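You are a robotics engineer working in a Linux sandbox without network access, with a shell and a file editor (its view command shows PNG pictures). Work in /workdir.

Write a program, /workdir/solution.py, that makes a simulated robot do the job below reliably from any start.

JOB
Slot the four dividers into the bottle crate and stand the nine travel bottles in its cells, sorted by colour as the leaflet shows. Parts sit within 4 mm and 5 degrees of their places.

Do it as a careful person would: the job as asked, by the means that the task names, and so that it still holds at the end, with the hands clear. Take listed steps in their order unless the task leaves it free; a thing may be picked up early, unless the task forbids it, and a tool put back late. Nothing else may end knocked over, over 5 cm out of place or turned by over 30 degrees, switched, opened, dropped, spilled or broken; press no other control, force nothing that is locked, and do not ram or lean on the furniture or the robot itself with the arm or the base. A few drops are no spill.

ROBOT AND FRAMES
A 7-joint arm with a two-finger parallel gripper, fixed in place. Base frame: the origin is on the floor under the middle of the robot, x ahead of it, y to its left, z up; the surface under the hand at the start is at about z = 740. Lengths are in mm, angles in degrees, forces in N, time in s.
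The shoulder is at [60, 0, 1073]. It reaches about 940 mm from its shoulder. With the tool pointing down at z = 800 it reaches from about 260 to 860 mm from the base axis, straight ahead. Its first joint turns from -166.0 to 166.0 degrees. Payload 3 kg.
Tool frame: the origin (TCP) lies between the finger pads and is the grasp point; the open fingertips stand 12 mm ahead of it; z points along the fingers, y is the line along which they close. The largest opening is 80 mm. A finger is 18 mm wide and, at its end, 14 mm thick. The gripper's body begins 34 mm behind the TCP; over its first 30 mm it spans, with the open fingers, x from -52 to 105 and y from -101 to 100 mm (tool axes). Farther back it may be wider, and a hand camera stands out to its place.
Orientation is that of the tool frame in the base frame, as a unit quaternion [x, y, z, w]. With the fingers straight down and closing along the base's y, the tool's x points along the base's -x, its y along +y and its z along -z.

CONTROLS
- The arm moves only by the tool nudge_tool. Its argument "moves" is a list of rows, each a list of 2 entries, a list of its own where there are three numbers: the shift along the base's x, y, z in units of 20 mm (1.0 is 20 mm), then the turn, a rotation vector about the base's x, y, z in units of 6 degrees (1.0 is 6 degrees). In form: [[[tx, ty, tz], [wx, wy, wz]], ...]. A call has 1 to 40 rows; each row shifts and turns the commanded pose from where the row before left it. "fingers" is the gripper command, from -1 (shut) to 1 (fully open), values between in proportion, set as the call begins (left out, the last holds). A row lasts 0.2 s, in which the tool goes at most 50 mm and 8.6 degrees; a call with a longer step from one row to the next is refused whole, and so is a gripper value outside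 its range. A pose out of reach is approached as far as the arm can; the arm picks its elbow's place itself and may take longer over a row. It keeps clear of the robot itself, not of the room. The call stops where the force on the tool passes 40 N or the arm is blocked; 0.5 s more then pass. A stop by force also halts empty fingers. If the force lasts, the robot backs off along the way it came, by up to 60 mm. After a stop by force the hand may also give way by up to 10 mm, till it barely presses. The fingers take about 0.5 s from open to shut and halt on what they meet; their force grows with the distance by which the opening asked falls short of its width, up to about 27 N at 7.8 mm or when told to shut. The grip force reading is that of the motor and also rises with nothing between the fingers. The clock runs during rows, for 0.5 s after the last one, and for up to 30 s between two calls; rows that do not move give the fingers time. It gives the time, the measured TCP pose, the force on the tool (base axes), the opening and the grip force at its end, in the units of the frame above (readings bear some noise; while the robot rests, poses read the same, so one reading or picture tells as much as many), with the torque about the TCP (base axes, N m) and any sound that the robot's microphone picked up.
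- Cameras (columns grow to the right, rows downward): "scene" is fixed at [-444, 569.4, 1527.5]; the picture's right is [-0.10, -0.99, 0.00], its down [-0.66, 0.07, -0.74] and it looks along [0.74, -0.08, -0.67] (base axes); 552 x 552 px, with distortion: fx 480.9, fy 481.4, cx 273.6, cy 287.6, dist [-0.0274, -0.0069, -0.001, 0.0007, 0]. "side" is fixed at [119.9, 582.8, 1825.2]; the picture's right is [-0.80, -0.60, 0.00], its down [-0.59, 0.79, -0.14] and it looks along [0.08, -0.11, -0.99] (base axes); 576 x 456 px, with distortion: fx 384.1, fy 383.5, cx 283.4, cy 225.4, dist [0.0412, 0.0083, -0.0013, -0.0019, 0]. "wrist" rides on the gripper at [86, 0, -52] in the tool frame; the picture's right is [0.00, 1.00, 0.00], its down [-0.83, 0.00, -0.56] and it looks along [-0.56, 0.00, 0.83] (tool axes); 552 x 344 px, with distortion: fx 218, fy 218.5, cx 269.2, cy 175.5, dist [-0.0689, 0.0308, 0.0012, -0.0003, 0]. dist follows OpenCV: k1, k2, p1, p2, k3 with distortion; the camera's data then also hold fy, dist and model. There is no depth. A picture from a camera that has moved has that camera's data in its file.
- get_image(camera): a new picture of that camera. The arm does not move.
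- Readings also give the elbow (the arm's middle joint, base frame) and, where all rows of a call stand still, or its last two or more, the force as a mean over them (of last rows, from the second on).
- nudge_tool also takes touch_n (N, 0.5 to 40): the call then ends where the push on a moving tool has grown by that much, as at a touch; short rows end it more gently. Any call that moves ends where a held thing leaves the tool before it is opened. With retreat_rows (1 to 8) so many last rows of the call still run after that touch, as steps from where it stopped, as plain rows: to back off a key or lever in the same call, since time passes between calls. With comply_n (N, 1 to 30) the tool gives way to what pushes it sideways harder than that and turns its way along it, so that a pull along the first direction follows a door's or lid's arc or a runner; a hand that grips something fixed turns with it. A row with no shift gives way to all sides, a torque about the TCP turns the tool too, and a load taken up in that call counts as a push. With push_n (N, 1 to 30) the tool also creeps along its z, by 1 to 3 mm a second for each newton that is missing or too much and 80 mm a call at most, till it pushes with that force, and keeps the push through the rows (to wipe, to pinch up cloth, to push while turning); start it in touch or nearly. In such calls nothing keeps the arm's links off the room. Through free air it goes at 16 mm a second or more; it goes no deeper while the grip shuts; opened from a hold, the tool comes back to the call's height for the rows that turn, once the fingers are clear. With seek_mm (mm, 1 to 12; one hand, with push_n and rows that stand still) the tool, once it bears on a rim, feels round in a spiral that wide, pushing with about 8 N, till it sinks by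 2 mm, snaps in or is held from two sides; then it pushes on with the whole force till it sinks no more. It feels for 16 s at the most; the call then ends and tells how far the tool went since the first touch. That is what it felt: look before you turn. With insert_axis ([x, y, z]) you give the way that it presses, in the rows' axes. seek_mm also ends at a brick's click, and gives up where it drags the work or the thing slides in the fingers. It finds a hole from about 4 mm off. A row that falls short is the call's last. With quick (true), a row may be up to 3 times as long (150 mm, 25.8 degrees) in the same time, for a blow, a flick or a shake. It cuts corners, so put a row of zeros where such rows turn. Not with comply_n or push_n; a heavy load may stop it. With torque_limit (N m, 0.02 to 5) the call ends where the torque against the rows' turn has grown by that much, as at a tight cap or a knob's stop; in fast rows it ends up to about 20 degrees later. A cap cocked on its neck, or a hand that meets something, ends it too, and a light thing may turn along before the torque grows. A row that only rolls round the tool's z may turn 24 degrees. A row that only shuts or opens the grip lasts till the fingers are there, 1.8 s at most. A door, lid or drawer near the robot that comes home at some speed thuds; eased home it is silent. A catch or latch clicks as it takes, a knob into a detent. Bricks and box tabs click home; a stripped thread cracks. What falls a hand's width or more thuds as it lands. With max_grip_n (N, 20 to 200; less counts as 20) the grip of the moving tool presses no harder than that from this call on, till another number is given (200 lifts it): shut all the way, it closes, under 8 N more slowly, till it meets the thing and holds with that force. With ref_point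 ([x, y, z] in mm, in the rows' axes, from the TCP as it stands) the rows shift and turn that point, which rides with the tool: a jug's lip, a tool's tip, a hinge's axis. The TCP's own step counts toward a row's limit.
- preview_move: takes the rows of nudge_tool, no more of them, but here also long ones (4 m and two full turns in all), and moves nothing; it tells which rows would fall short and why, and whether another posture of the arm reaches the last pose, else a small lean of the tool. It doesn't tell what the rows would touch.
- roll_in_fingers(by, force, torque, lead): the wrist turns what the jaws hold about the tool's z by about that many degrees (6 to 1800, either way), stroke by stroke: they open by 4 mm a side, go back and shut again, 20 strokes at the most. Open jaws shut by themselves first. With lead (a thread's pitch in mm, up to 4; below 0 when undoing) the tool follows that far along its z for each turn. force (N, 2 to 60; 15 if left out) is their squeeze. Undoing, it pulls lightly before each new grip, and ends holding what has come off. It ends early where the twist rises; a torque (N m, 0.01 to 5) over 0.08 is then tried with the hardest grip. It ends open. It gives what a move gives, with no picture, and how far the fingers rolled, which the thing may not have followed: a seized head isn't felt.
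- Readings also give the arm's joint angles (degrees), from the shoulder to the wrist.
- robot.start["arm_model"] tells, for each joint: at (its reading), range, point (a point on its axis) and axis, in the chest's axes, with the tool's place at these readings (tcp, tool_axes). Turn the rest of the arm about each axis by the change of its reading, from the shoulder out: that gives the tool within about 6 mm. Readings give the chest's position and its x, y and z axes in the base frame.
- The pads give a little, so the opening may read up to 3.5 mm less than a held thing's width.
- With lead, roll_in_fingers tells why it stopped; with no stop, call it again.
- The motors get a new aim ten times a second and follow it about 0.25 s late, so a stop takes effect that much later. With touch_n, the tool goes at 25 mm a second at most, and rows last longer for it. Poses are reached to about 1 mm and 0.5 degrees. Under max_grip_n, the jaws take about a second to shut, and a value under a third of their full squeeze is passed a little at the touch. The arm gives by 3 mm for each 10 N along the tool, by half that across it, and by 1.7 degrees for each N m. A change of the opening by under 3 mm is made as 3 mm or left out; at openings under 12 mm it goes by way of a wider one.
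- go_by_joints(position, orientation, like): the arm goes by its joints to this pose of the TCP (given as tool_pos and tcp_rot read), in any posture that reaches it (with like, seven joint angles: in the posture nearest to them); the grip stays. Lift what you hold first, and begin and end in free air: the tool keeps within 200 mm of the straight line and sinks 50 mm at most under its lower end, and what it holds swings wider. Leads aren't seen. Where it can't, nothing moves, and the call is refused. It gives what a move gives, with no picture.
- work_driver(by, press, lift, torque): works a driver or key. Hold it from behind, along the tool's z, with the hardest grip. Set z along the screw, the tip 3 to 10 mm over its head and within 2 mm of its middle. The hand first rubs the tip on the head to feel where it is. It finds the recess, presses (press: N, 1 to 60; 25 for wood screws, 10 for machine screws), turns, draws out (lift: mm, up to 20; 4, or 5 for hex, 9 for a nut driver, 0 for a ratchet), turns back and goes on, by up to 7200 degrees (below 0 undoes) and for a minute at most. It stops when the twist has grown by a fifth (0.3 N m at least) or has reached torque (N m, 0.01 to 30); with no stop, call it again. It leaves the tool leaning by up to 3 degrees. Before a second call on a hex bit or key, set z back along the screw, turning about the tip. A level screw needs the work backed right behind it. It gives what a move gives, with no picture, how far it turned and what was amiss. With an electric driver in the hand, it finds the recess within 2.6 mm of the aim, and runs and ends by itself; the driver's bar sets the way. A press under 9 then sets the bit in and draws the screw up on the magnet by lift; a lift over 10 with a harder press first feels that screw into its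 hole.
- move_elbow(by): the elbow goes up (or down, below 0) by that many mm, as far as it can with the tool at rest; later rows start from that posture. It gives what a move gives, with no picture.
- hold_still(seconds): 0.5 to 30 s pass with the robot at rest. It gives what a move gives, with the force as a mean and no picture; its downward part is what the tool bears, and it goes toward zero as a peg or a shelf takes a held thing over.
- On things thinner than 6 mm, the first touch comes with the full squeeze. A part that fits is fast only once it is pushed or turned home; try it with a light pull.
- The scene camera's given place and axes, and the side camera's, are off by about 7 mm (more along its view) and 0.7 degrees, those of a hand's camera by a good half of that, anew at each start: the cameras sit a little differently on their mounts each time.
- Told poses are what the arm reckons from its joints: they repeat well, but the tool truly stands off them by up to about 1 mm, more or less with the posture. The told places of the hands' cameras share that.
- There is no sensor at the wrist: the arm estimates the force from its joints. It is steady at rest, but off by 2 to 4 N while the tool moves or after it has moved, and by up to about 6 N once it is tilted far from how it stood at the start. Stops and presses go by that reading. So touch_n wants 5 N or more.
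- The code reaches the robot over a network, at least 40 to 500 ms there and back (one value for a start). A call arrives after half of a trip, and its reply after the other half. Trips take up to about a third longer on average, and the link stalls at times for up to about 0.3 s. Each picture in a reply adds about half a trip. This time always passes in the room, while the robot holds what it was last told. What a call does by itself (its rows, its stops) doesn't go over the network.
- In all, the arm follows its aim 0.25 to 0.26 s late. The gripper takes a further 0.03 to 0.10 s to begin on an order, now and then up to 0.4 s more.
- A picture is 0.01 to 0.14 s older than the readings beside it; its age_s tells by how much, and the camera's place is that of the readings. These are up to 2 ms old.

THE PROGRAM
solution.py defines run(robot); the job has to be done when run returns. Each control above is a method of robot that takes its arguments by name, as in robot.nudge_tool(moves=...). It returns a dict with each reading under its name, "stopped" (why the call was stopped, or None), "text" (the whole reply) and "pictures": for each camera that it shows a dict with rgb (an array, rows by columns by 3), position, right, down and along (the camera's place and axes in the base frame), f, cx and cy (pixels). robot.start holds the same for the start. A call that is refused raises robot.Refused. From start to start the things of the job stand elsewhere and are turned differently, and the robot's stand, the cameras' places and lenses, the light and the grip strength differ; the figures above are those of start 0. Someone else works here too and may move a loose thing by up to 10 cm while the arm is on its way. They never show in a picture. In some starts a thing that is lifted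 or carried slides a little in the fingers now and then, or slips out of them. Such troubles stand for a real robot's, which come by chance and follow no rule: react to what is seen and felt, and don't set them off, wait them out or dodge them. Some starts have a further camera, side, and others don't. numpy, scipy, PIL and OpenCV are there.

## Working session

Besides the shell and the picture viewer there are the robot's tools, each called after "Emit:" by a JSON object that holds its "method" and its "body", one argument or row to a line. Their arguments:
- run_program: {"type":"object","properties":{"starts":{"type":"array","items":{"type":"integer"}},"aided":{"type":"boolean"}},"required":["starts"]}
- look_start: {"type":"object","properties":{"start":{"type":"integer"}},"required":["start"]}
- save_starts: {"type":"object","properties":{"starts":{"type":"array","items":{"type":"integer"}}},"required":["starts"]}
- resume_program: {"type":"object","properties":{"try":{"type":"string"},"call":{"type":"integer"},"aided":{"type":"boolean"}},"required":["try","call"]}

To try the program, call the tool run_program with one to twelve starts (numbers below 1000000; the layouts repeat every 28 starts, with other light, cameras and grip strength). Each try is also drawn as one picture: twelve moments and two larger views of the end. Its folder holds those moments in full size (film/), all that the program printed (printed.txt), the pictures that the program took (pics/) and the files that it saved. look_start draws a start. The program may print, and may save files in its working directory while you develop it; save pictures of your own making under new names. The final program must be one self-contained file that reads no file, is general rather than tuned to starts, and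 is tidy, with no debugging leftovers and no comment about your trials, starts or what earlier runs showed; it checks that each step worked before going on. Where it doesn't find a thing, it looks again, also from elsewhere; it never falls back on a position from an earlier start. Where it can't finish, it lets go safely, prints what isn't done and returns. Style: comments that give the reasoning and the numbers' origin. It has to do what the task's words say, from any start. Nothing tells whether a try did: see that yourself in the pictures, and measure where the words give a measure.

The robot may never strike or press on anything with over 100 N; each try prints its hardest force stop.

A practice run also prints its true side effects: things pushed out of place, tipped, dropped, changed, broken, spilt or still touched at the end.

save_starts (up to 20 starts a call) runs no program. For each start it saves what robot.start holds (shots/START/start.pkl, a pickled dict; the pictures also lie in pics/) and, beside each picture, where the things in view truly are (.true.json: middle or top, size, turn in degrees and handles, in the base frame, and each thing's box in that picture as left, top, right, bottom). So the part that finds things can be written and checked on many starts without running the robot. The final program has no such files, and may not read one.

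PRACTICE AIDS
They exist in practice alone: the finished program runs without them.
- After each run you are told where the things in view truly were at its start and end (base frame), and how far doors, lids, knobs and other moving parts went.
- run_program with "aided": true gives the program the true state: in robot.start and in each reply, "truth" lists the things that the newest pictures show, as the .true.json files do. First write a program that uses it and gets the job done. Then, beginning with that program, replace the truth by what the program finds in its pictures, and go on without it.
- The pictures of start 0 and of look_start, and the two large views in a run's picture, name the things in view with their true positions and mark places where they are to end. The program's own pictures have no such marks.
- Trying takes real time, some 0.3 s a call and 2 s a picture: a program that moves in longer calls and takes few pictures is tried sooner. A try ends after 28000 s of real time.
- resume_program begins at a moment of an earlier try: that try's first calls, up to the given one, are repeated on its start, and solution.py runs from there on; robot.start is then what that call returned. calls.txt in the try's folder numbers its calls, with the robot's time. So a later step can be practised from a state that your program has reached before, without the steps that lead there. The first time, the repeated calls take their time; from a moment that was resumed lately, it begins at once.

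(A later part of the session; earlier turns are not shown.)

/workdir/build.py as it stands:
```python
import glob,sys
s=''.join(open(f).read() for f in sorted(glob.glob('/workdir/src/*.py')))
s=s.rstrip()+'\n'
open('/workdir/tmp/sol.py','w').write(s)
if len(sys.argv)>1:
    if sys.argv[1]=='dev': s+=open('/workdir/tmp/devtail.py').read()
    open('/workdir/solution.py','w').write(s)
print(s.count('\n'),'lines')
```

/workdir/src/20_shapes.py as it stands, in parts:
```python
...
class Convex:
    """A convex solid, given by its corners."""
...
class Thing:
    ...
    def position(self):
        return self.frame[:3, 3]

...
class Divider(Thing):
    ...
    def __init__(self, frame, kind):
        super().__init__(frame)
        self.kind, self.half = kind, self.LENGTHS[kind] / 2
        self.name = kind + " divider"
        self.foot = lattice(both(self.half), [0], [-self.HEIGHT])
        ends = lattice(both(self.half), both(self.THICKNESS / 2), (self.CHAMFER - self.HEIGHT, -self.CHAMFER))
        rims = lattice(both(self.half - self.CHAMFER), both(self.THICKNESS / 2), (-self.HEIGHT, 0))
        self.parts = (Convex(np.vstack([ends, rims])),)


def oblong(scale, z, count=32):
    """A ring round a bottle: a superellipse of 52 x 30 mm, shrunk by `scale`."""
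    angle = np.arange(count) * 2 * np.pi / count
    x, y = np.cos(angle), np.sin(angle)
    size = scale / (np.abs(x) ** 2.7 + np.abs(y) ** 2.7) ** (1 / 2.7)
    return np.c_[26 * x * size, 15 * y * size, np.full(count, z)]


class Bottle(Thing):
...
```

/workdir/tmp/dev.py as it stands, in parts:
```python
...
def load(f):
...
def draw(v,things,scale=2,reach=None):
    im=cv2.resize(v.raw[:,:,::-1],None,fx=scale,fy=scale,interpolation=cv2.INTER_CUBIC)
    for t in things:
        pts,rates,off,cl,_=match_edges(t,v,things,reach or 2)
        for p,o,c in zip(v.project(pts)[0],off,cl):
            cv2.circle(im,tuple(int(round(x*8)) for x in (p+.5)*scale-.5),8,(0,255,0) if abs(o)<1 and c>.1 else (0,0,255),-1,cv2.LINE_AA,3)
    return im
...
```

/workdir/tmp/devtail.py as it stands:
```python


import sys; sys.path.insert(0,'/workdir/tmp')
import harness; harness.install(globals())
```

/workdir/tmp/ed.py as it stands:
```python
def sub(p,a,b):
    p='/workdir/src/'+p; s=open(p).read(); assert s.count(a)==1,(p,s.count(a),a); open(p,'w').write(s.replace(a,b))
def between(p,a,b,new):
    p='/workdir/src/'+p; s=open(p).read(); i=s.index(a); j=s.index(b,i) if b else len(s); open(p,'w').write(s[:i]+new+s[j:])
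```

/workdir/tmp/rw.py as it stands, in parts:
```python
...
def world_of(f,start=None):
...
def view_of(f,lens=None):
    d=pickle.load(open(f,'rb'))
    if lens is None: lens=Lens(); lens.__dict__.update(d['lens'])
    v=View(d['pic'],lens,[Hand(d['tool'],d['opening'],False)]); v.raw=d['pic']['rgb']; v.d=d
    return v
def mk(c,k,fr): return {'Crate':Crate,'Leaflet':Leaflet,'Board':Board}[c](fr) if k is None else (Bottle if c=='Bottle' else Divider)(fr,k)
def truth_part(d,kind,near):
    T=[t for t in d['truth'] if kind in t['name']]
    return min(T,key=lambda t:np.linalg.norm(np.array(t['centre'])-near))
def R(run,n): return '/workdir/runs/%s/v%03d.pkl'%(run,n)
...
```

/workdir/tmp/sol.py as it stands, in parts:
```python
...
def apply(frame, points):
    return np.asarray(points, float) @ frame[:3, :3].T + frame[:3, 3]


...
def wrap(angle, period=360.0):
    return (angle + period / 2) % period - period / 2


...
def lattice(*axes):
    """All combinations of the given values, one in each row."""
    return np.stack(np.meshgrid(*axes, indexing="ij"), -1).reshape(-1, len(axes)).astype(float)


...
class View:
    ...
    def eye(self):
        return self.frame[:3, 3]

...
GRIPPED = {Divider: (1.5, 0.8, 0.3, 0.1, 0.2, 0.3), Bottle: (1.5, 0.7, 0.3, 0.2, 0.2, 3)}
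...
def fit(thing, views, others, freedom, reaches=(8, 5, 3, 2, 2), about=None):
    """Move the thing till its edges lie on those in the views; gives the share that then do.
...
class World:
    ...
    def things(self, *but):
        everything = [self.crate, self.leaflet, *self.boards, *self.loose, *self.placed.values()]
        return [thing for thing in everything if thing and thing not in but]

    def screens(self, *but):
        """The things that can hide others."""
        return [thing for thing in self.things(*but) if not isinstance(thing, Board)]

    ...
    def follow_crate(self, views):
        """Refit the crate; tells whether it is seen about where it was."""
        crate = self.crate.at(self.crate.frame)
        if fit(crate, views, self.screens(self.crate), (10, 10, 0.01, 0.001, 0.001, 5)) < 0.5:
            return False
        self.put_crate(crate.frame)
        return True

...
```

View /workdir/tmp/a.png

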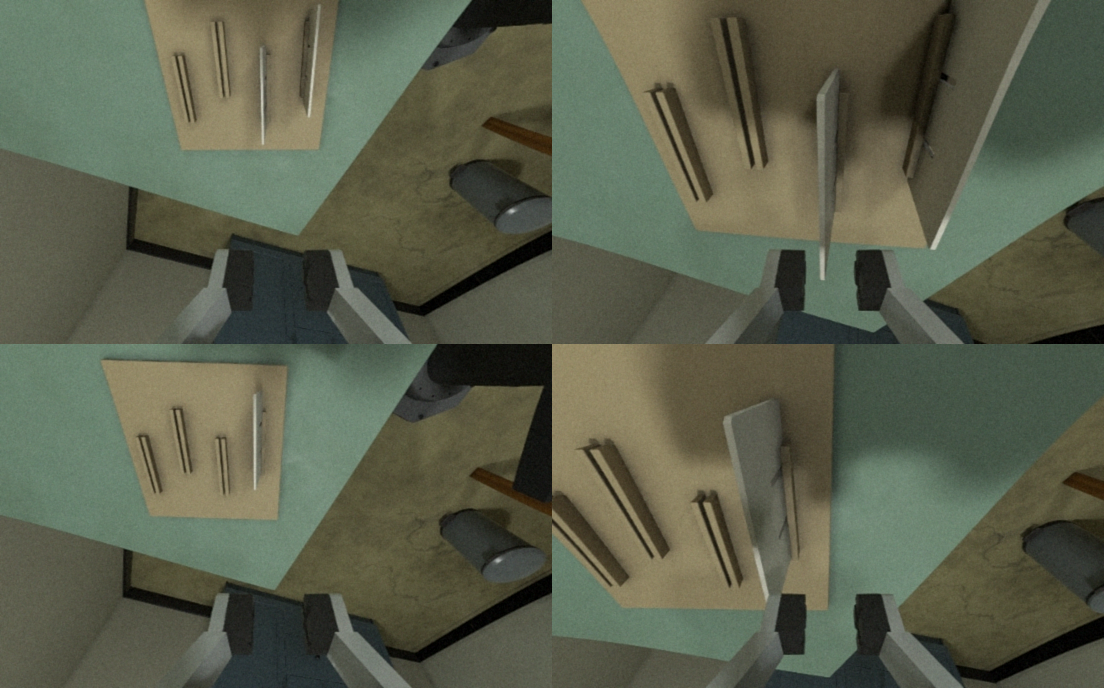

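```bash
cd /workdir/tmp; cat > a3.py <<'E'
from rw import *
ims=[]
for run,n in (('013_start25',93),('013_start25',59),('013_start25',39)):
    v=view_of(R(run,n)); w,d=world_of(R(run,n))
    p=mk(*d['held']); fit(p,[v],w.screens(),GRIPPED[Divider],(3,2),about=d['tool'])
    im=draw(v,[p,w.crate]+list(w.placed.values())*0,3)
    ims.append(im[0:900,620:1000])
cv2.imwrite('a.png',np.hstack(ims))
E
python3 a3.py
```

```text
(no output)
```

View /workdir/tmp/a.png

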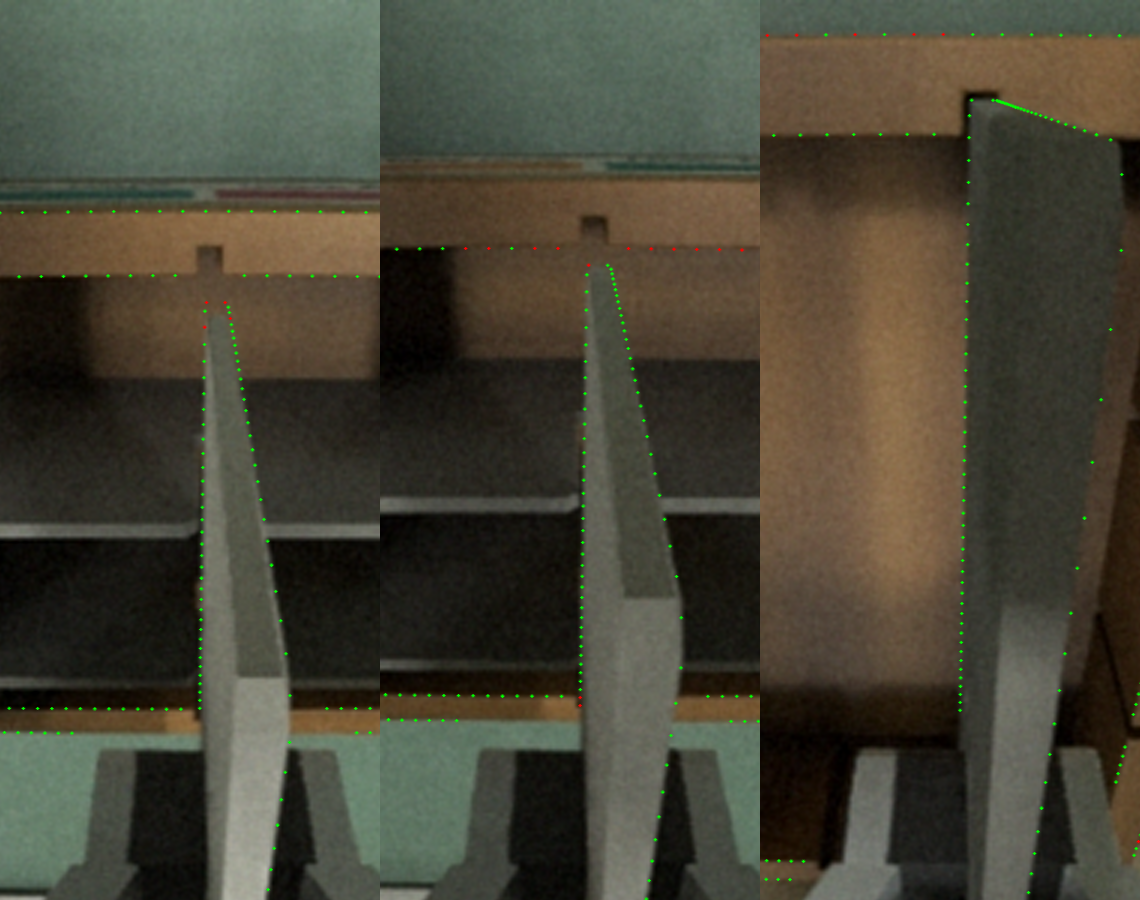

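```bash
cd /workdir/tmp; cat > a4.py <<'E'
from rw import *
import os,re
d=pickle.load(open(R('013_start25',5),'rb')); print({t['name'] for t in d['truth']})
for run in sorted(os.listdir('/workdir/runs')):
    fs=sorted(glob.glob('/workdir/runs/%s/v*.pkl'%run))
    if not fs or run<'007': continue
    tr=[]; out=[]
    for f in fs:
        d=pickle.load(open(f,'rb'))
        for t in d['truth']:
            c=np.array(t['centre'])
            if 'divider' in t['name'] and abs(c[2]-783)<1.5 or 'crate' in t['name'] or 'leaf' in t['name']:
                m=[x for x in tr if x[0]==t['name'] and np.linalg.norm(x[2]-c)<(36 if 'divider' in t['name'] else 200)]
                if not m: tr.append([t['name'],c,c,t['yaw']])
                else:
                    x=m[0]
                    if np.linalg.norm(x[2]-c)>2.5: out.append('%s:%s %.0f/%.0f'%(f[-7:-4],t['name'][:5],np.linalg.norm(x[2]-c),wrap(t['yaw']-x[3],180))); x[2]=c; x[3]=t['yaw']
    print(run,' '.join(out))
E
python3 a4.py
```

```text
{'short divider', 'orange travel bottle', 'pink travel bottle', 'bottle crate', 'leaflet', 'long divider', 'parts board', 'teal travel bottle'}
009_start12 
010_start0 037:short 3/-1
010_start1 
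010_start12 
010_start2 
011_start1 
011_start12 
012_start12 
012_start25 046:short 12/0 046:short 11/0
012_start3 
012_start6 
013_start12 
013_start25 044:short 12/0 044:short 12/0 058:short 10/-3
013_start3 
013_start6 
```

```bash
cd /workdir; grep -n -A12 "MOVE.*lean 4[0-9]/4" runs/013_start25/trace.txt | grep -v crate | cut -c1-190 | grep -v "survey" | head -90; sed -n 505,513p runs/013_start25/calls.txt | cut -c1-250
```

```text
267: 475  766 c503 MOVE ('pink', 0) pink [741. 203. 766.] tilt 90 grip [-4.  0. 48.] w 30 open 39 lean 45/45 -> None [740. 200. 808.] tilt 0 d1
268- 477  772 c506    fit v191 0.96 d [ 0.   0.4 -0.3 -0.3 -0.  -0. ] pink@[741.5 202.8 766. ] tilt90.8 err[-0.9  1.1 -2.1] yaw-10.2 ttilt91
269- 479  783 c508    fit v192 0.98 d [ 0.4 -0.3  0.7  0.3 -0.5  0. ] pink@[741.1 202.1 765.5] tilt90.3 err[-0.5  0.8 -1.4] yaw-32.4 ttilt91
270- 481  788 c510    grip 28.0 [ 2.  -0.6 -0.8]
271- 481  790 c511    shortcut 22
272- 485  798 c512    ! nudge_tool stopped in row 38: the held thing left the tool [] [738.1, 191.2, 890.5] [1.1, -1.7, -2.1] [-0.09, -0.31, -0.37] 0.0
273- 485  798 c512 PRINT Looking again: the part slipped out of the fingers.
276- 508  828 c538 MOVE ('pink', 0) teal [593. 207. 815.] tilt 0 grip [ 0.  0. 44.] w 30 open 48 lean 0/0 -> None [720. 140. 808.] tilt 0 d1
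277- 512  845 c542    fit v205 0.91 d [ 0.2  0.1  0.   0.1 -0.   0.2] teal@[593.5 207.4 814.8] tilt0.1 err[0.6 1.3 0.8] yaw0.6 ttilt0
278- 514  852 c544    fit v206 0.78 d [ 0.4 -0.7 -0.6 -0.4 -0.1 -0. ] teal@[593.9 206.7 814.3] tilt0.4 err[0.9 0.6 0.3] yaw0.6 ttilt0
279- 515  857 c546    grip 28.0 [2.8 0.9 2.2]
--
294: 579  988 c611 MOVE ('pink', 0) pink [120. 563. 755.] tilt 90 grip [ 0.  4. 48.] w 52 open 70 lean 45/45 -> None [120. 560. 808.] tilt 0 d1
295- 581  994 c614    fit v229 0.98 d [ 0.  -0.   0.4 -0.  -0.6  0. ] pink@[120.  562.7 755.1] tilt90.6 err[-1.7  0.1  0.2] yaw0.2 ttilt90
296- 584 1006 c616    fit v230 0.93 d [ 0.6  0.   0.2 -0.1  0.2  0. ] pink@[119.7 562.1 755.1] tilt90.6 err[-1.1  0.1  0.4] yaw0.3 ttilt90
297- 585 1010 c618    grip 48.7 [ 1.6 -1.2 -0.9]
298- 586 1012 c619    shortcut 17
299- 587 1014 c620    ! nudge_tool stopped in row 6: the held thing left the tool [] [66.2, 554.3, 842.9] [2.4, 1.5, -0.7] [-0.21, 0.15, -0.59] 0.0
300- 587 1014 c620 PRINT Looking again: the part slipped out of the fingers.
303- 606 1041 c646 MOVE ('pink', 0) pink [132. 562. 755.] tilt 91 grip [0. 5. 1.] w 52 open 70 lean 3/0 -> None [120. 560. 757.] tilt 89 d1
304- 609 1054 c650    fit v243 0.97 d [ 0.2 -0.1  0.3 -0.1 -0.2  0. ] pink@[132.  561.4 755. ] tilt91.5 err[-1.5 -0.  -0.7] yaw0.3 ttilt90
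305- 612 1065 c652    fit v244 0.77 d [ 0.2  0.6  0.5 -0.1  0.4  0.1] pink@[131.4 561.3 755.6] tilt91.4 err[-1.3  0.5 -0.2] yaw0.7 ttilt90
306- 613 1070 c654    grip 49.8 [2.4 1.  0.4]
--
309: 619 1085 c664 MOVE ('pink', 0) pink [119. 561. 756.] tilt 90 grip [ 0.  4. 58.] w 52 open 70 lean 45/45 -> None [120. 560. 808.] tilt 0 d1
310- 621 1091 c667    fit v248 0.96 d [-0.6 -0.  -0.4 -0.  -0.2  0. ] pink@[119.8 561.7 756. ] tilt90.4 err[-1.8  1.  -0.6] yaw-0.7 ttilt90
311- 624 1102 c669    fit v249 0.86 d [ 0.5 -0.7  0.5 -0.1  0.3 -0. ] pink@[119.2 561.3 755.4] tilt90.3 err[-1.3  0.4 -0.1] yaw-0.4 ttilt90
312- 625 1107 c671    grip 47.9 [ 0.7  0.3 -1.5]
313- 626 1109 c672    shortcut 17
314- 634 1127 c681    fit v252 0.91 d [ 0.8 -0.7 -1.1  0.2  0.1 -0.9] pink@[119.  560.1 805.8] tilt0.2 err[-0.6 -0.9 -0.2] yaw1.0 ttilt0
315- 635 1127 c681 MOVE ('pink', 0) pink [119. 560. 807.] tilt 0 grip [ 0.  0. 44.] w 52 open 70 lean 0/0 -> ('pink', 0) [279. 536. 816.] tilt 0 d0
316- 636 1131 c684    fit v253 0.89 d [-0.1 -0.7 -0.  -0.1  0.  -0.4] pink@[118.6 560.7 806.8] tilt0.1 err[-0.8 -1.6  0.8] yaw0.5 ttilt0
317- 638 1138 c686    fit v254 0.89 d [ 0.2  0.1 -0.3  0.1  0.2 -0. ] pink@[118.5 560.5 806.6] tilt0.2 err[-0.5 -1.5  0.6] yaw0.5 ttilt0
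318- 639 1143 c688    grip 48.7 [ 1.6 -0.9  0.9]
319- 643 1150 c692    held v255 0.87/31 d [ 0.9 -0.1  7.6  0.1  0.9  0.9] pink@[ 279.5  537.7 1007.7] tilt0.7 err[-0.9  1.5 -0.3] yaw-1.4 ttilt0
321- 647 1158 c696    held v256 0.81/20 d [ 0.1 -0.3  0.2 -0.  -0.  -0.1] pink@[279.2 536.1 891.1] tilt0.1 err[-0.6  0.9  0.1] yaw-1.2 ttilt1
--
358: 707 1309 c768 MOVE ('teal', 0) teal [621.  80. 755.] tilt 89 grip [ 0.  4. 48.] w 52 open 70 lean 44/45 -> None [620.  80. 808.] tilt 0 d1
359- 709 1314 c771    fit v276 0.78 d [-0.5  0.   0.8  0.  -0.2 -0. ] teal@[620.1  79.3 755.4] tilt89.8 err[-0.5  0.4 -1.3] yaw-0.4 ttilt90
360- 712 1326 c773    fit v277 0.80 d [ 0.4  0.1  0.2 -0.   0.1  0. ] teal@[620.4  79.  755.5] tilt89.7 err[-0.   0.5 -1.1] yaw-0.3 ttilt90
361- 713 1331 c775    grip 48.7 [ 1.8 -1.1  0.3]
362- 714 1332 c776    shortcut 25
363- 715 1335 c777    ! nudge_tool stopped in row 10: the held thing left the tool [] [621.1, 54.0, 819.8] [1.1, 0.1, -0.6] [-0.56, -0.38, -0.45] 0.0
364- 715 1335 c777 PRINT Looking again: the part slipped out of the fingers.
367- 733 1363 c803 MOVE ('teal', 0) teal [709. 107. 754.] tilt 90 grip [0. 5. 1.] w 52 open 70 lean 3/0 -> None [640. 100. 757.] tilt 89 d1
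368- 736 1377 c807    fit v290 0.77 d [-0.6 -0.  -0.3 -0.  -0.4  0. ] teal@[708.3 107.6 754.1] tilt90.8 err[ 1.1 -1.  -1.6] yaw-0.2 ttilt90
369- 739 1388 c809    fit v291 0.82 d [-0.2  1.3  0.5  0.1  0.1 -0.1] teal@[708.  107.1 755.3] tilt90.9 err[ 0.9  0.3 -1.2] yaw-0.1 ttilt90
370- 740 1392 c811    grip 49.8 [2.4 0.3 0.2]
--
373: 745 1406 c821 MOVE ('teal', 0) teal [640. 101. 756.] tilt 90 grip [ 0.  4. 48.] w 52 open 70 lean 45/45 -> None [640. 100. 808.] tilt 0 d1
374- 747 1411 c824    fit v295 0.84 d [-0.3  0.   0.5  0.   0.1 -0. ] teal@[639.3 100.7 755.5] tilt90.4 err[ 0.1  0.5 -0.7] yaw0.2 ttilt90
375- 750 1423 c826    fit v296 0.83 d [ 0.4 -0.1  0.1 -0.2 -0.   0. ] teal@[639.6 100.5 755.4] tilt90.2 err[ 0.4  0.4 -0.7] yaw0.2 ttilt90
376- 751 1428 c828    grip 48.7 [ 2.3 -0.8 -1.3]
377- 752 1429 c829    shortcut 25
378- 756 1441 c831    ! nudge_tool stopped in row 15: the held thing left the tool [] [653.5, 113.6, 883.5] [2.2, 1.0, -1.6] [-0.43, -0.14, -0.16] 0.0
379- 756 1441 c831 PRINT Looking again: the part slipped out of the fingers.
381- 758 1447 c832    ! nudge_tool  [('out of reach, approached as far as the arm can', 'row 22 (row 22: joint 2, 7 at its end (1 is at the shoulder); short by 4.0 mm and 8.0 degrees)')] [62
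383- 777 1478 c858 MOVE ('teal', 0) teal [621. 212. 763.] tilt 90 grip [0. 0. 0.] w 52 open 70 lean 1/0 -> None [640. 100. 757.] tilt 89 d1
384- 781 1491 c862    fit v309 1.00 d [ 0.4 -0.1  0.5  0.  -0.2 -0. ] teal@[620.9 212.8 762.7] tilt90.9 err[-0.2 -0.3  1.2] yaw-0.9 ttilt90
385- 783 1502 c864    fit v310 0.79 d [-0.4  0.2 -0.1  0.4  0.2 -0. ] teal@[621.1 212.5 762.9] tilt91.3 err[-0.6 -0.1  1. ] yaw-0.7 ttilt90
--
390: 795 1535 c877 MOVE ('teal', 0) teal [640. 103. 755.] tilt 91 grip [ 0.  4. 48.] w 52 open 70 lean 46/45 -> None [640. 100. 808.] tilt 0 d1
391- 796 1539 c880    fit v314 0.91 d [-0.2 -0.  -0.2 -0.   0.1 -0. ] teal@[639.7 103.  755.2] tilt91.6 err[ 0.8  0.2 -0.9] yaw0.1 ttilt90
392- 799 1551 c882    fit v315 0.84 d [-0.3 -0.4 -0.1 -0.5 -0.1  0. ] teal@[639.4 103.  754.8] tilt91.1 err[ 0.6 -0.2 -1. ] yaw-0.0 ttilt90
393- 800 1556 c884    grip 48.7 [ 1.6 -0.7 -0.2]
394- 801 1558 c885    shortcut 25
395- 809 1578 c895    fit v318 0.84 d [ 1.2 -1.7 -1.6  0.   0.1 -0.7] teal@[637.9 100.  805.3] tilt0.1 err[-0.6  0.7 -0.7] yaw0.0 ttilt0
396- 812 1578 c895 MOVE ('teal', 0) teal [638. 100. 807.] tilt 0 grip [ 0.  0. 54.] w 48 open 66 lean 0/0 -> ('teal', 0) [322. 493. 816.] tilt 0 d0
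397- 814 1587 c898    fit v319 0.81 d [-0.7 -0.  -0.   0.1  0.  -0. ] teal@[638.3 100.6 806.8] tilt0.1 err[-1.3  0.7  0.8] yaw0.0 ttilt0
398- 816 1594 c900    fit v320 0.87 d [ 0.5 -0.1 -0.6 -0.1 -0.1  0.4] teal@[638.  100.2 806.2] tilt0.1 err[-0.8  0.6  0.2] yaw0.4 ttilt0
399- 817 1599 c902    grip 45.6 [2.1 0.2 1.3]
400- 820 1606 c907    held v321 0.86/2 d [-0.3  0.5  0.  -0.1  0.  -0.3] teal@[ 322.1  493.7 1005.8] tilt0.1 err[-0.4  0.6  0.8] yaw-0.1 ttilt0
402- 823 1613 c911    held v322 0.80/2 d [-0.  -0.4  0.1  0.1 -0.  -0.8] teal@[322.2 491.9 891.5] tilt0.2 err[-0.5  0.8  0.5] yaw1.1 ttilt0
505 772.7 s nudge_tool
506 772.8 s get_image
507 783.7 s nudge_tool
508 783.8 s get_image
509 787.2 s nudge_tool
510 788.6 s nudge_tool
511 790.4 s nudge_tool
512 798.6 s nudge_tool
513 804.2 s nudge_tool
```

```bash
cd /workdir; cat > solution.py <<'E'
import numpy as np
from scipy.spatial.transform import Rotation
def run(robot):
    def show(tag):
        r=robot.get_image(camera='wrist')
        s=robot.nudge_tool(moves=[[[0,0,0],[0,0,0]]])
        R=Rotation.from_quat(s['tcp_rot']).as_matrix()
        T=[t for t in r['truth'] if 'bottle' in t['name'] and 'crate' not in t['name']]
        t=min(T,key=lambda t:np.linalg.norm(np.array(t['centre'])-s['tool_pos']))
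        print(tag,s['t'],s['finger_gap'],s['grasp_force'],((np.array(t['centre'])-s['tool_pos'])@R).round(1),t['tilt'],s['tool_pos'],s['wrist_force'])
        return R
    R=show('start')
    for k in range(3):
        robot.hold_still(seconds=4); show('hold')
    for k in range(3):
        robot.nudge_tool(moves=[[[0,0,1.0],[0,0,0]]]); show('up')
    y=R[:,1]*np.sign(np.cross(R[:,1],R[:,2])[2]*-1 or 1)
    for k in range(8):
        robot.nudge_tool(moves=[[[0,0,0.2],(y*0.8).tolist()]]*2); show('turn')
    for k in range(4):
        robot.nudge_tool(moves=[[[1.3*(-1)**k,0,0],[0,0,0]]]*4); show('side')
E
```

```text
(no output)
```

Emit:
{"method": "resume_program", "body": {
  "try": "013_start25",
  "call": 619,
  "aided": true
}}

```text
start 25: the program ran to its end; ended at 1061 s after 56 calls; force stops 0; side effects: crate pink2 is still touched; picture: runs/014_start25/film.png
truly, at the start (base frame, mm): long divider middle [159.0, 849.0, 783.0], turned -22.0 degrees; short divider middle [111.0, 732.0, 783.0], turned -22.0 degrees; long divider middle [172.0, 776.0, 783.0], turned -22.0 degrees; short divider middle [125.0, 659.0, 783.0], turned -22.0 degrees; pink travel bottle middle [530.0, 294.0, 814.0], turned -40.0 degrees; pink travel bottle middle [383.0, 287.0, 814.0], turned -178.0 degrees; pink travel bottle middle [734.0, 395.0, 765.0], turned 46.0 degrees; teal travel bottle middle [595.0, 504.0, 758.0], turned -45.0 degrees; teal travel bottle middle [593.0, 206.0, 814.0], turned 4.0 degrees; teal travel bottle middle [464.0, 267.0, 814.0], turned -130.0 degrees; orange travel bottle middle [515.0, 164.0, 814.0], turned 43.0 degrees; orange travel bottle middle [626.0, 368.0, 814.0], turned 67.0 degrees; orange travel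 bottle middle [504.0, 369.0, 814.0], turned -64.0 degrees; parts board middle [530.0, 293.0, 744.0], turned -46.0 degrees
truly, at the end (base frame, mm): long divider middle [307.0, 477.0, 784.0], turned -45.0 degrees; short divider middle [343.0, 470.0, 784.0], turned -135.0 degrees; long divider middle [335.0, 505.0, 784.0], turned 135.0 degrees; short divider middle [300.0, 513.0, 784.0], turned -135.0 degrees; pink travel bottle middle [250.0, 506.0, 815.0], turned -46.0 degrees; pink travel bottle middle [307.0, 564.0, 815.0], turned -46.0 degrees; pink travel bottle middle [78.0, 565.0, 859.0], turned -96.0 degrees; teal travel bottle middle [620.0, 81.0, 755.0], turned -171.0 degrees; teal travel bottle middle [719.0, 139.0, 806.0], turned 12.0 degrees; teal travel bottle middle [464.0, 267.0, 814.0], turned -130.0 degrees; orange travel bottle middle [515.0, 163.0, 814.0], turned 43.0 degrees; orange travel bottle middle [626.0, 368.0, 814.0], turned 67.0 degrees; orange travel bottle middle [504.0, 369.0, 814.0], turned -64.0 degrees; parts board middle [138.0, 780.0, 751.0], turned -25.0 degrees; bottle crate middle [321.0, 491.0, 767.0], turned -45.0 degrees
start 1013.6 48.7 33.0 [32.   1.6 37.3] 90 [71.4, 567.5, 783.3] [1.8, -1.0, -4.4]
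hold 1019.2 48.7 32.7 [32.   1.6 37.3] 90 [71.4, 567.5, 783.3] [1.9, -0.9, -4.3]
hold 1024.8 48.7 33.6 [32.   1.6 37.3] 90 [71.4, 567.5, 783.3] [1.9, -0.9, -4.3]
hold 1030.3 48.7 32.8 [32.   1.6 37.3] 90 [71.4, 567.5, 783.3] [1.8, -1.0, -4.4]
up 1032.1 48.7 32.3 [32.   1.7 37.1] 90 [71.5, 566.6, 803.2] [2.8, -0.3, -3.1]
up 1033.9 48.7 33.4 [31.5  1.4 37.3] 90 [71.7, 567.2, 822.7] [3.1, 0.1, -1.8]
up 1035.6 48.7 32.8 [30.2  1.3 38.4] 88 [71.8, 567.1, 843.4] [1.9, -1.4, -3.4]
turn 1037.8 48.7 32.9 [30.3  0.8 38.4] 78 [71.3, 567.6, 851.3] [2.5, -1.3, -1.9]
turn 1039.7 48.7 33.3 [30.8  1.  38.5] 68 [71.6, 567.5, 859.8] [1.0, -0.2, -3.4]
turn 1041.7 48.7 32.6 [30.5  1.1 38.2] 59 [72.0, 567.4, 867.6] [1.3, -0.6, -2.4]
turn 1043.7 48.7 32.9 [30.1  1.  38.5] 49 [71.6, 567.6, 875.4] [1.1, 0.3, -1.8]
turn 1045.6 48.7 32.9 [30.2  0.8 38.2] 40 [71.6, 567.1, 883.3] [2.0, -0.3, -2.7]
turn 1047.6 48.7 32.8 [30.5  1.2 38.8] 30 [71.3, 567.5, 891.2] [1.1, -0.2, -1.9]
turn 1049.7 48.7 32.9 [30.8  0.9 38.5] 21 [71.5, 567.5, 899.1] [1.4, 0.7, -2.1]
turn 1051.9 48.7 33.2 [30.1  1.3 38.5] 11 [71.4, 567.3, 907.5] [1.3, 0.0, -0.9]
side 1054.2 48.7 33.4 [30.9  1.4 38. ] 11 [175.5, 567.5, 907.5] [0.8, -0.5, -2.6]
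side 1056.6 48.7 32.3 [29.8  1.  38.2] 11 [71.5, 567.0, 907.1] [2.4, -0.5, -1.7]
side 1059.0 48.7 33.1 [31.   1.  38.7] 11 [175.7, 567.1, 907.2] [1.2, 0.1, -0.7]
side 1061.3 48.7 33.2 [29.8  1.1 38.8] 11 [71.8, 567.0, 907.6] [2.5, 0.2, -1.2]
```

```bash
cd /workdir; cat tmp/psim.py; grep -n "MOVE\|PRINT\|surveyed\|! nudge" runs/013_start3/trace.txt | cut -c1-200
```

```text
"""offline planning from a run's surveyed world"""
from rw import *
def sim(run,verbose=True):
    run,_,k=run.partition(':')
    tr=open('/workdir/runs/%s/trace.txt'%run).read(); n=int(tr.split('surveyed to v')[1].split()[0])
    w,d=world_of(R(run,int(k) if k else n)); st=pickle.load(open('/workdir/shots/%d/start.pkl'%(int(run.split('start')[1])%28),'rb'))
    K=Kinematics(st); P=Planner(K,w); out=[]
    for k in range(30):
        if not w.undone(): break
        t=time.time(); pl=w.undone()[0]; m=P.choose(pl)
        if not m: out.append('NONE %s %.0fs'%(pl,time.time()-t)); break
        a=m.part.frame@m.grip.frame; b=m.goal.frame@m.grip.held
        sc='' if m.goal.place or not m.grip.width else ' sc' if P.room(m.part,tight=True).shortcut(m.part,m.grip,a,b) else ' high'
        drop=m.goal.drop
        out.append('%s%s[c%.1f w%d/%d z%d l%d/%d%s%s%s]'%(m.part.kind[0],m.goal.place[1] if m.goal.place else '*' if tilt_of(m.goal.frame)<8 else '_',m.cost%100 if m.cost<50 else m.cost-100,m.grip.width,m.opening,m.grip.frame[2,3],tool_lean(a),tool_lean(b),' d%d'%drop if drop and drop>2 else '',sc,' %.0fs'%(time.time()-t) if time.time()-t>3 else ''))
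        w.remove(m.part); P.parked.discard(m.part); m.part.frame=m.goal.frame if not m.goal.place else w.crate.place(*m.goal.place); w.loose.append(m.part); w.settle(m.part)
        if not m.goal.place and m.part.stands: P.parked.add(m.part)
    print(run,' '.join(out))
if __name__=='__main__':
    for r in sys.argv[1:]: sim(r)
2:  71   69 c51 surveyed to v20 {} [ 17.  39.  61.  83. 105.] table 739.6 boards 2 True [('pink', 91), ('orange', 44)]
3:  75   69 c51 MOVE ('long', 1) orange [377. 450. 796.] tilt 44 grip [ 0.  0. 44.] w 52 open 70 lean 29/14 -> None [620. 160. 808.] tilt 0 d1
9: 103  145 c71 MOVE ('long', 1) long [149. 783. 818.] tilt 0 grip [-15.   0. -22.] w 3 open 21 lean 0/0 -> ('long', 1) [336. 577. 819.] tilt 0 d0
25: 137  210 c100 MOVE ('long', -1) long [191. 841. 818.] tilt 0 grip [-60.   0. -22.] w 3 open 21 lean 0/0 -> ('long', -1) [308. 549. 819.] tilt 0 d0
39: 172  271 c126 MOVE ('short', 1) short [ 73. 795. 818.] tilt 0 grip [  0.   0. -22.] w 3 open 21 lean 0/0 -> ('short', 1) [344. 541. 819.] tilt 0 d0
51: 205  330 c150 MOVE ('short', -1) short [ 30. 736. 818.] tilt 0 grip [  0.   0. -22.] w 3 open 21 lean 0/0 -> ('short', -1) [301. 584. 819.] tilt 0 d0
65: 231  387 c172    ! nudge_tool stopped in row 2: TOUCH [] [300.3, 584.7, 796.2] [-2.0, -1.3, 4.0] [0.15, -0.23, 0.23] 2.5
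68: 245  396 c178 MOVE ('pink', 1) pink [616. 490. 806.] tilt 0 grip [ 0.  0. 44.] w 52 open 70 lean 0/0 -> ('pink', 1) [307. 634. 816.] tilt 0 d0
80: 277  458 c200 MOVE ('pink', -1) pink [506. 384. 814.] tilt 0 grip [ 0.  0. 44.] w 30 open 48 lean 0/0 -> ('pink', -1) [251. 578. 816.] tilt 0 d0
92: 318  512 c222 NOMOVE ('pink', 0)
93: 318  512 c222 PRINT Looking again: no way was found to fetch a pink part.
95: 340  572 c253 surveyed to v85 {} [ 17.  39.  61.  83. 105.] table 739.6 boards 2 True [('pink', 91)]
96: 347  572 c253 MOVE ('pink', 0) pink [280. 412. 754.] tilt 91 grip [-1. 30. -1.] w 0 open 0 lean 0/0 -> None [224. 482. 754.] tilt 91 d0
99: 356  606 c260    ! nudge_tool stopped in row 1: TOUCH [] [280.4, 412.0, 781.7] [-1.5, -0.2, 1.9] [0.01, -0.2, 0.19] 0.0
101: 383  653 c294 surveyed to v102 {} [ 17.  39.  61.  83. 105.] table 739.6 boards 2 True [('pink', 91)]
102: 399  653 c294 NOMOVE ('pink', 0)
103: 399  653 c294 PRINT Looking again: no way was found to fetch a pink part.
105: 422  718 c325 surveyed to v117 {} [ 17.  39.  61.  83. 105.] table 739.6 boards 2 True [('pink', 91)]
106: 431  718 c325 MOVE ('teal', 1) teal [610. 327. 814.] tilt 0 grip [ 0.  0. 44.] w 30 open 48 lean 0/0 -> ('teal', 1) [349. 592. 816.] tilt 0 d0
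120: 456  783 c350 MOVE ('teal', -1) pink [224. 481. 754.] tilt 90 grip [ 0.  5. 56.] w 52 open 61 lean 16/14 -> None [220. 480. 756.] tilt 89 d1
126: 472  836 c368 MOVE ('teal', -1) pink [221. 480. 756.] tilt 91 grip [ 0.  4. 48.] w 52 open 61 lean 46/45 -> None [220. 480. 808.] tilt 0 d1
132: 489  880 c385 MOVE ('teal', -1) teal [469. 315. 814.] tilt 0 grip [ 0.  0. 44.] w 30 open 48 lean 0/0 -> ('teal', -1) [294. 535. 816.] tilt 0 d0
144: 505  924 c407 MOVE ('teal', 0) teal [506. 470. 814.] tilt 0 grip [ 0.  0. 44.] w 52 open 70 lean 0/0 -> ('teal', 0) [322. 563. 816.] tilt 0 d0
156: 522  971 c429 MOVE ('orange', 1) orange [511. 247. 814.] tilt 0 grip [ 0.  0. 44.] w 30 open 48 lean 0/0 -> ('orange', 1) [393. 548. 816.] tilt 0 d0
168: 539 1016 c451 MOVE ('orange', -1) orange [588. 413. 814.] tilt 0 grip [ 0.  0. 44.] w 30 open 48 lean 0/0 -> ('orange', -1) [337. 492. 816.] tilt 0 d0
180: 561 1066 c473 MOVE ('orange', 0) orange [620. 161. 806.] tilt 0 grip [ 0.  0. 54.] w 48 open 66 lean 0/0 -> ('orange', 0) [365. 520. 816.] tilt 0 d0
192: 582 1117 c495 MOVE ('pink', 0) pink [219. 483. 806.] tilt 0 grip [ 0.  0. 54.] w 48 open 66 lean 0/0 -> ('pink', 0) [279. 606. 816.] tilt 0 d0
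```

```bash
cd /workdir/tmp; cat > a5.py <<'E'
from rw import *
def top(w,fn,extra=()):
    im=np.full((700,700,3),255,np.uint8)
    f=lambda p:np.c_[700-(p[:,1]-100)*0.8,700-(p[:,0]+50)*0.8].astype(np.int32)
    cv2.polylines(im,[cv2.convexHull(f(w.table.outline.corners))],True,(0,150,0))
    for t in w.things():
        cv2.polylines(im,[cv2.convexHull(f(t.skin))],True,{'pink':(200,0,255),'teal':(200,200,0),'orange':(0,140,255)}.get(t.colour,(90,90,90)),1)
        if isinstance(t,Bottle): cv2.circle(im,tuple(f(apply(t.frame,[(0,0,60)]))[0].tolist()),3,(0,0,0),-1)
    cv2.circle(im,tuple(f(np.array([[60,0]]))[0].tolist()),8,(0,0,0))
    return im
if __name__=='__main__':
    ims=[top(world_of(R('013_start3',n))[0],0) for n in (21,103)]
    cv2.imwrite('a.png',cv2.resize(np.hstack(ims),None,fx=.8,fy=.8,interpolation=cv2.INTER_AREA))
E
python3 a5.py
```

```text
(no output)
```

View /workdir/tmp/a.png

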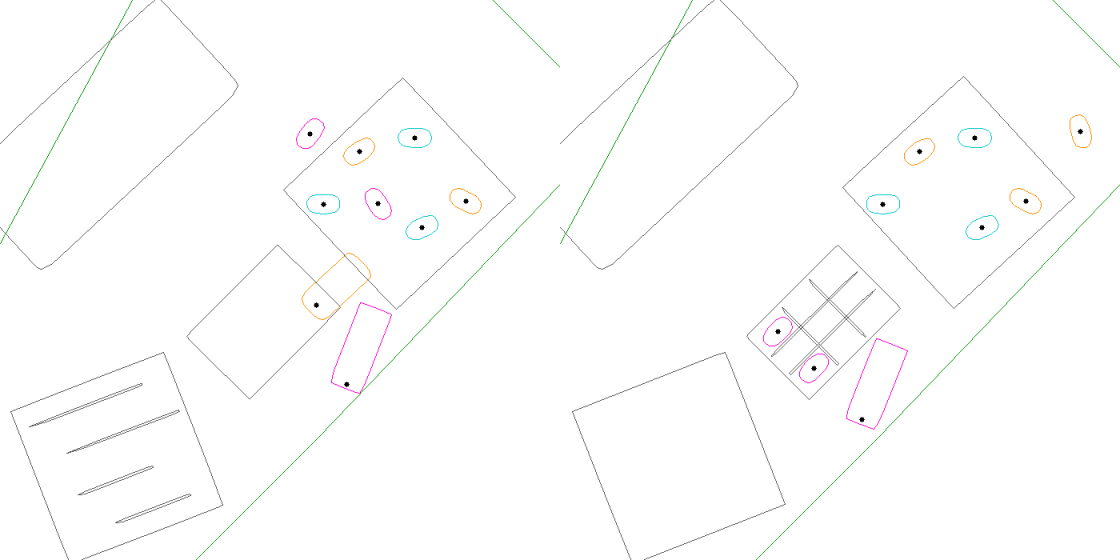

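```bash
cd /workdir; ls runs | tr '\n' ' '; du -sh runs; df -h . | tail -1; cd tmp; cat > e1.py <<'E'
from ed import *
# divider: its narrow ends
sub('20_shapes.py','''        self.parts = (Convex(np.vstack([ends, rims])),)
''','''        self.parts = (Convex(np.vstack([ends, rims])),)

    def edges(self, eye, spacing):
        """Seen edge-on, only the 3 mm of its lower corner tell where along itself it is, so they count several times."""
        result = super().edges(eye, spacing)
        if abs(eye[0]) > self.half and abs(eye[1]) < 0.2 * eye[2]:
            side = np.sign(eye[0])
            corner = lattice([side * self.half], np.linspace(-0.6, 0.6, 6), [self.CHAMFER - self.HEIGHT])
            result.append((corner, np.tile(-side * Y, (len(corner), 1)), self.colour))
        return result
''')
E
python3 e1.py; cd ..; python3 build.py; cd tmp; cat > a6.py <<'E'
from rw import *
import re,os
res=[]
for run in ('013_start25','013_start12','013_start3','013_start6','011_start1','010_start0','010_start2'):
  out=[]
  for l in open('/workdir/runs/%s/trace.txt'%run):
    m=re.search(r'held v(\d+).*(long|short)@',l)
    if not m: continue
    n=int(m[1])
    if run=='013_start25' and 84<n<168 and n%8: continue
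    v=view_of(R(run,n)); w,d=world_of(R(run,n))
    p=mk(*d['held']); f0=p.frame
    s=fit(p,[v],w.screens(),GRIPPED[Divider],(8,5,3,2),about=d['tool']); w.follow_crate([view_of(R(run,n))])
    t=truth_part(d,p.kind,p.position); c=[t for t in d['truth'] if 'crate' in t['name']]
    if not c or p.position[2]>950: continue
    e=apply(p.frame,(0,0,-35))-t['centre']-(apply(w.crate.frame,(0,0,27))-c[0]['centre'])
    ax=d['tool'][:3,:3]
    out.append('%s%d %.2f dx%.1f e%s'%(p.kind[0],n,s,((p.position-f0[:3,3])@ax)[0],(e@ax).round(1)))
  print(run,'; '.join(out))
E
python3 a6.py
```

```text
002_start1 004_start12 005_start12 006_start0 007_start1 007_start11 007_start15 007_start16 007_start19 007_start2 007_start25 007_start3 007_start6 007_start7 007_start8 007_start9 008_start12 009_start12 010_start0 010_start1 010_start12 010_start2 011_start1 011_start12 012_start12 012_start25 012_start3 012_start6 013_start12 013_start25 013_start3 013_start6 014_start25 3.8G	runs
/dev/vda        252G  5.4G   76G   7% /
2081 lines
013_start25 l37 0.97 dx-0.0 e[-0.7  0.2 -0.1]; l38 0.95 dx0.5 e[-0.6 -0.7 -0.4]; l39 0.98 dx-0.5 e[-0.6 -0.7  0.4]; l45 0.90 dx-0.6 e[-0.5  0.5  3. ]; l46 0.93 dx-0.0 e[-0.6  0.1  2.5]; l47 0.95 dx-0.4 e[-1.   0.3  2.5]; l48 0.93 dx0.2 e[-0.7 -0.   2.7]; l49 0.93 dx-0.3 e[-0.7  0.7  2.7]; l50 0.97 dx0.8 e[-1.   0.2  1.9]; l51 0.92 dx-0.6 e[-0.6  0.7  2.4]; l52 0.95 dx-0.0 e[-0.6  0.8  2.4]; l53 1.00 dx-0.2 e[-0.2  0.1  2.6]; s59 0.97 dx0.1 e[-0.6 -0.4 -0.7]; s79 0.75 dx-1.3 e[-0.3 -0.2 -1.2]; s80 0.84 dx-1.7 e[ 0.2  0.1 -1.2]; s81 0.83 dx-0.1 e[ 1.3 -0.8 -0.5]; s82 0.83 dx-1.3 e[-0.1 -0.3 -0.9]; s83 0.82 dx-0.9 e[ 1.3 -0.6 -1.2]; s84 0.86 dx-0.5 e[ 1.8 -0.6 -1.3]; s88 0.84 dx-2.3 e[ 0.2 -0.7 -0.6]; s96 0.92 dx-1.7 e[-0.2 -0.4 -0.7]; s104 0.89 dx-0.6 e[ 0.6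 -0.3 -1. ]; s128 0.88 dx-1.3 e[ 1.  -0.6  0.3]; s136 0.92 dx-2.0 e[-0.3 -0.3  0.5]; s144 0.91 dx-1.4 e[ 0.7 -0.5  0.1]; s152 0.76 dx0.2 e[ 2.3 -0.6  0.4]; s171 0.93 dx0.0 e[ 0.9 -0.   0.3]
013_start12 l26 0.98 dx-0.2 e[ 0.3 -0.5 -0.6]; l27 0.99 dx0.6 e[-0.   0.  -0.2]; l33 0.98 dx0.2 e[ 0.  -0.5 -0.2]; l34 0.98 dx-0.1 e[ 0.1 -0.7  0.1]; l35 0.98 dx0.2 e[ 0.1 -0.9 -0.5]; s41 1.00 dx-0.2 e[-0.3 -0.2 -0.4]; s42 0.99 dx0.0 e[0.1 0.1 0.1]; s43 0.98 dx-0.2 e[ 0.1 -0.4 -0.5]; s44 0.99 dx-0.2 e[-0.3 -0.  -0.6]; s50 0.99 dx-0.4 e[-0.2 -0.2 -0. ]; s51 1.00 dx0.1 e[ 0.6 -0.6 -0.4]; s52 0.99 dx-0.0 e[-0.2 -0.1 -0.6]; s53 0.99 dx-0.1 e[-0.1  0.2 -0.1]
013_start3 l28 0.99 dx0.7 e[ 0.4  0.1 -0.4]; l29 0.99 dx-0.5 e[ 0.5 -0.3  0. ]; l30 0.97 dx0.1 e[ 0.3 -0.  -0.4]; l31 0.99 dx-0.5 e[ 0.3 -0.1  0. ]; l37 0.99 dx0.7 e[-0.1  0.6 -0.2]; l38 0.99 dx0.3 e[ 0.2  0.6 -0.4]; l39 1.00 dx0.2 e[ 0.4  0.2 -0.7]; s45 0.97 dx1.8 e[ 0.1 -1.1 -0. ]; s46 1.00 dx-0.5 e[-0.3 -0.6  0.1]; s52 0.97 dx0.6 e[-0.1 -0.6 -0.2]; s53 0.98 dx0.1 e[ 0.5 -0.5 -0.4]; s54 0.98 dx-0.4 e[-0.1 -0.2 -0.1]; s55 0.97 dx0.0 e[ 0.4 -1.  -0. ]
013_start6 l28 0.97 dx0.3 e[-0.3 -0.3  0. ]; l29 0.99 dx0.3 e[-0.4 -0.3 -0.4]; l30 0.97 dx-0.2 e[0.1 0.2 0.2]; l31 0.97 dx0.0 e[ 0.1 -0.2  0.5]; l37 0.98 dx0.4 e[-0.3  0.2  0.2]; l38 0.98 dx-0.2 e[-0.2 -0.1 -0.1]; l39 0.99 dx0.1 e[-0.2 -0.2  0.1]; l40 0.97 dx0.1 e[-0.4 -0.1 -0.2]; s46 0.96 dx-0.8 e[ 0.  -0.2  0.7]; s52 0.95 dx-1.0 e[-0.2 -0.2  0. ]; s53 0.97 dx-1.3 e[-0.2 -0.4  0.8]; s54 0.95 dx-1.1 e[-0.2 -0.4  0.1]; s55 0.96 dx-1.4 e[-0.1 -0.6  0.8]; s56 0.94 dx-1.2 e[-0.2  0.   0.7]; s57 0.97 dx-0.7 e[ 0.2 -0.7  0.1]; s58 0.98 dx-1.1 e[-0.2 -0.8  0.7]
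011_start1 l23 0.98 dx0.8 e[-0.3 -0.3 -1.8]; l24 0.96 dx0.1 e[-0.3 -1.  -0.2]; l25 0.96 dx0.3 e[-0.3 -1.  -1. ]; l26 0.92 dx0.2 e[-0.9 -0.6 -0.9]; l32 0.93 dx-0.0 e[ 0.1 -0.4 -0.7]; l33 0.98 dx0.5 e[ 0.1 -0.2 -1. ]; l34 0.99 dx-0.5 e[-0.6 -0.7 -1. ]; l35 0.94 dx0.7 e[ 0.2 -0.4 -1.1]; s41 0.96 dx0.9 e[0.3 0.1 0.3]; s42 0.99 dx0.1 e[ 0.8  0.1 -1.4]; s43 0.97 dx0.2 e[ 1.1 -0.5 -2.3]; s49 0.98 dx1.0 e[0.3 0.2 0.2]; s50 0.94 dx-0.1 e[ 0.2 -0.4 -1.6]; s51 0.97 dx-0.1 e[ 0.9 -0.6 -1.9]
010_start0 
010_start2 
```

```bash
cd /workdir/tmp; cat > a7.py <<'E'
from rw import *
ims=[]
def raw(run,n,x,y,h=60,s=4):
    v=view_of(R(run,n)); return cv2.resize(np.clip(v.raw[y-h:y+h,x-h:x+h,::-1]*1.5,0,255).astype(np.uint8),None,fx=s*.75,fy=s*.75,interpolation=cv2.INTER_CUBIC)
ims=[raw('013_start25',63,200,90),raw('013_start25',57,280,110),raw('013_start12',41,276,170),raw('013_start12',26,276,70),raw('013_start3',28,276,70),raw('013_start6',28,276,70)]
cv2.imwrite('a.png',np.vstack([np.hstack(ims[:3]),np.hstack(ims[3:])]))
E
python3 a7.py
```

```text
(no output)
```

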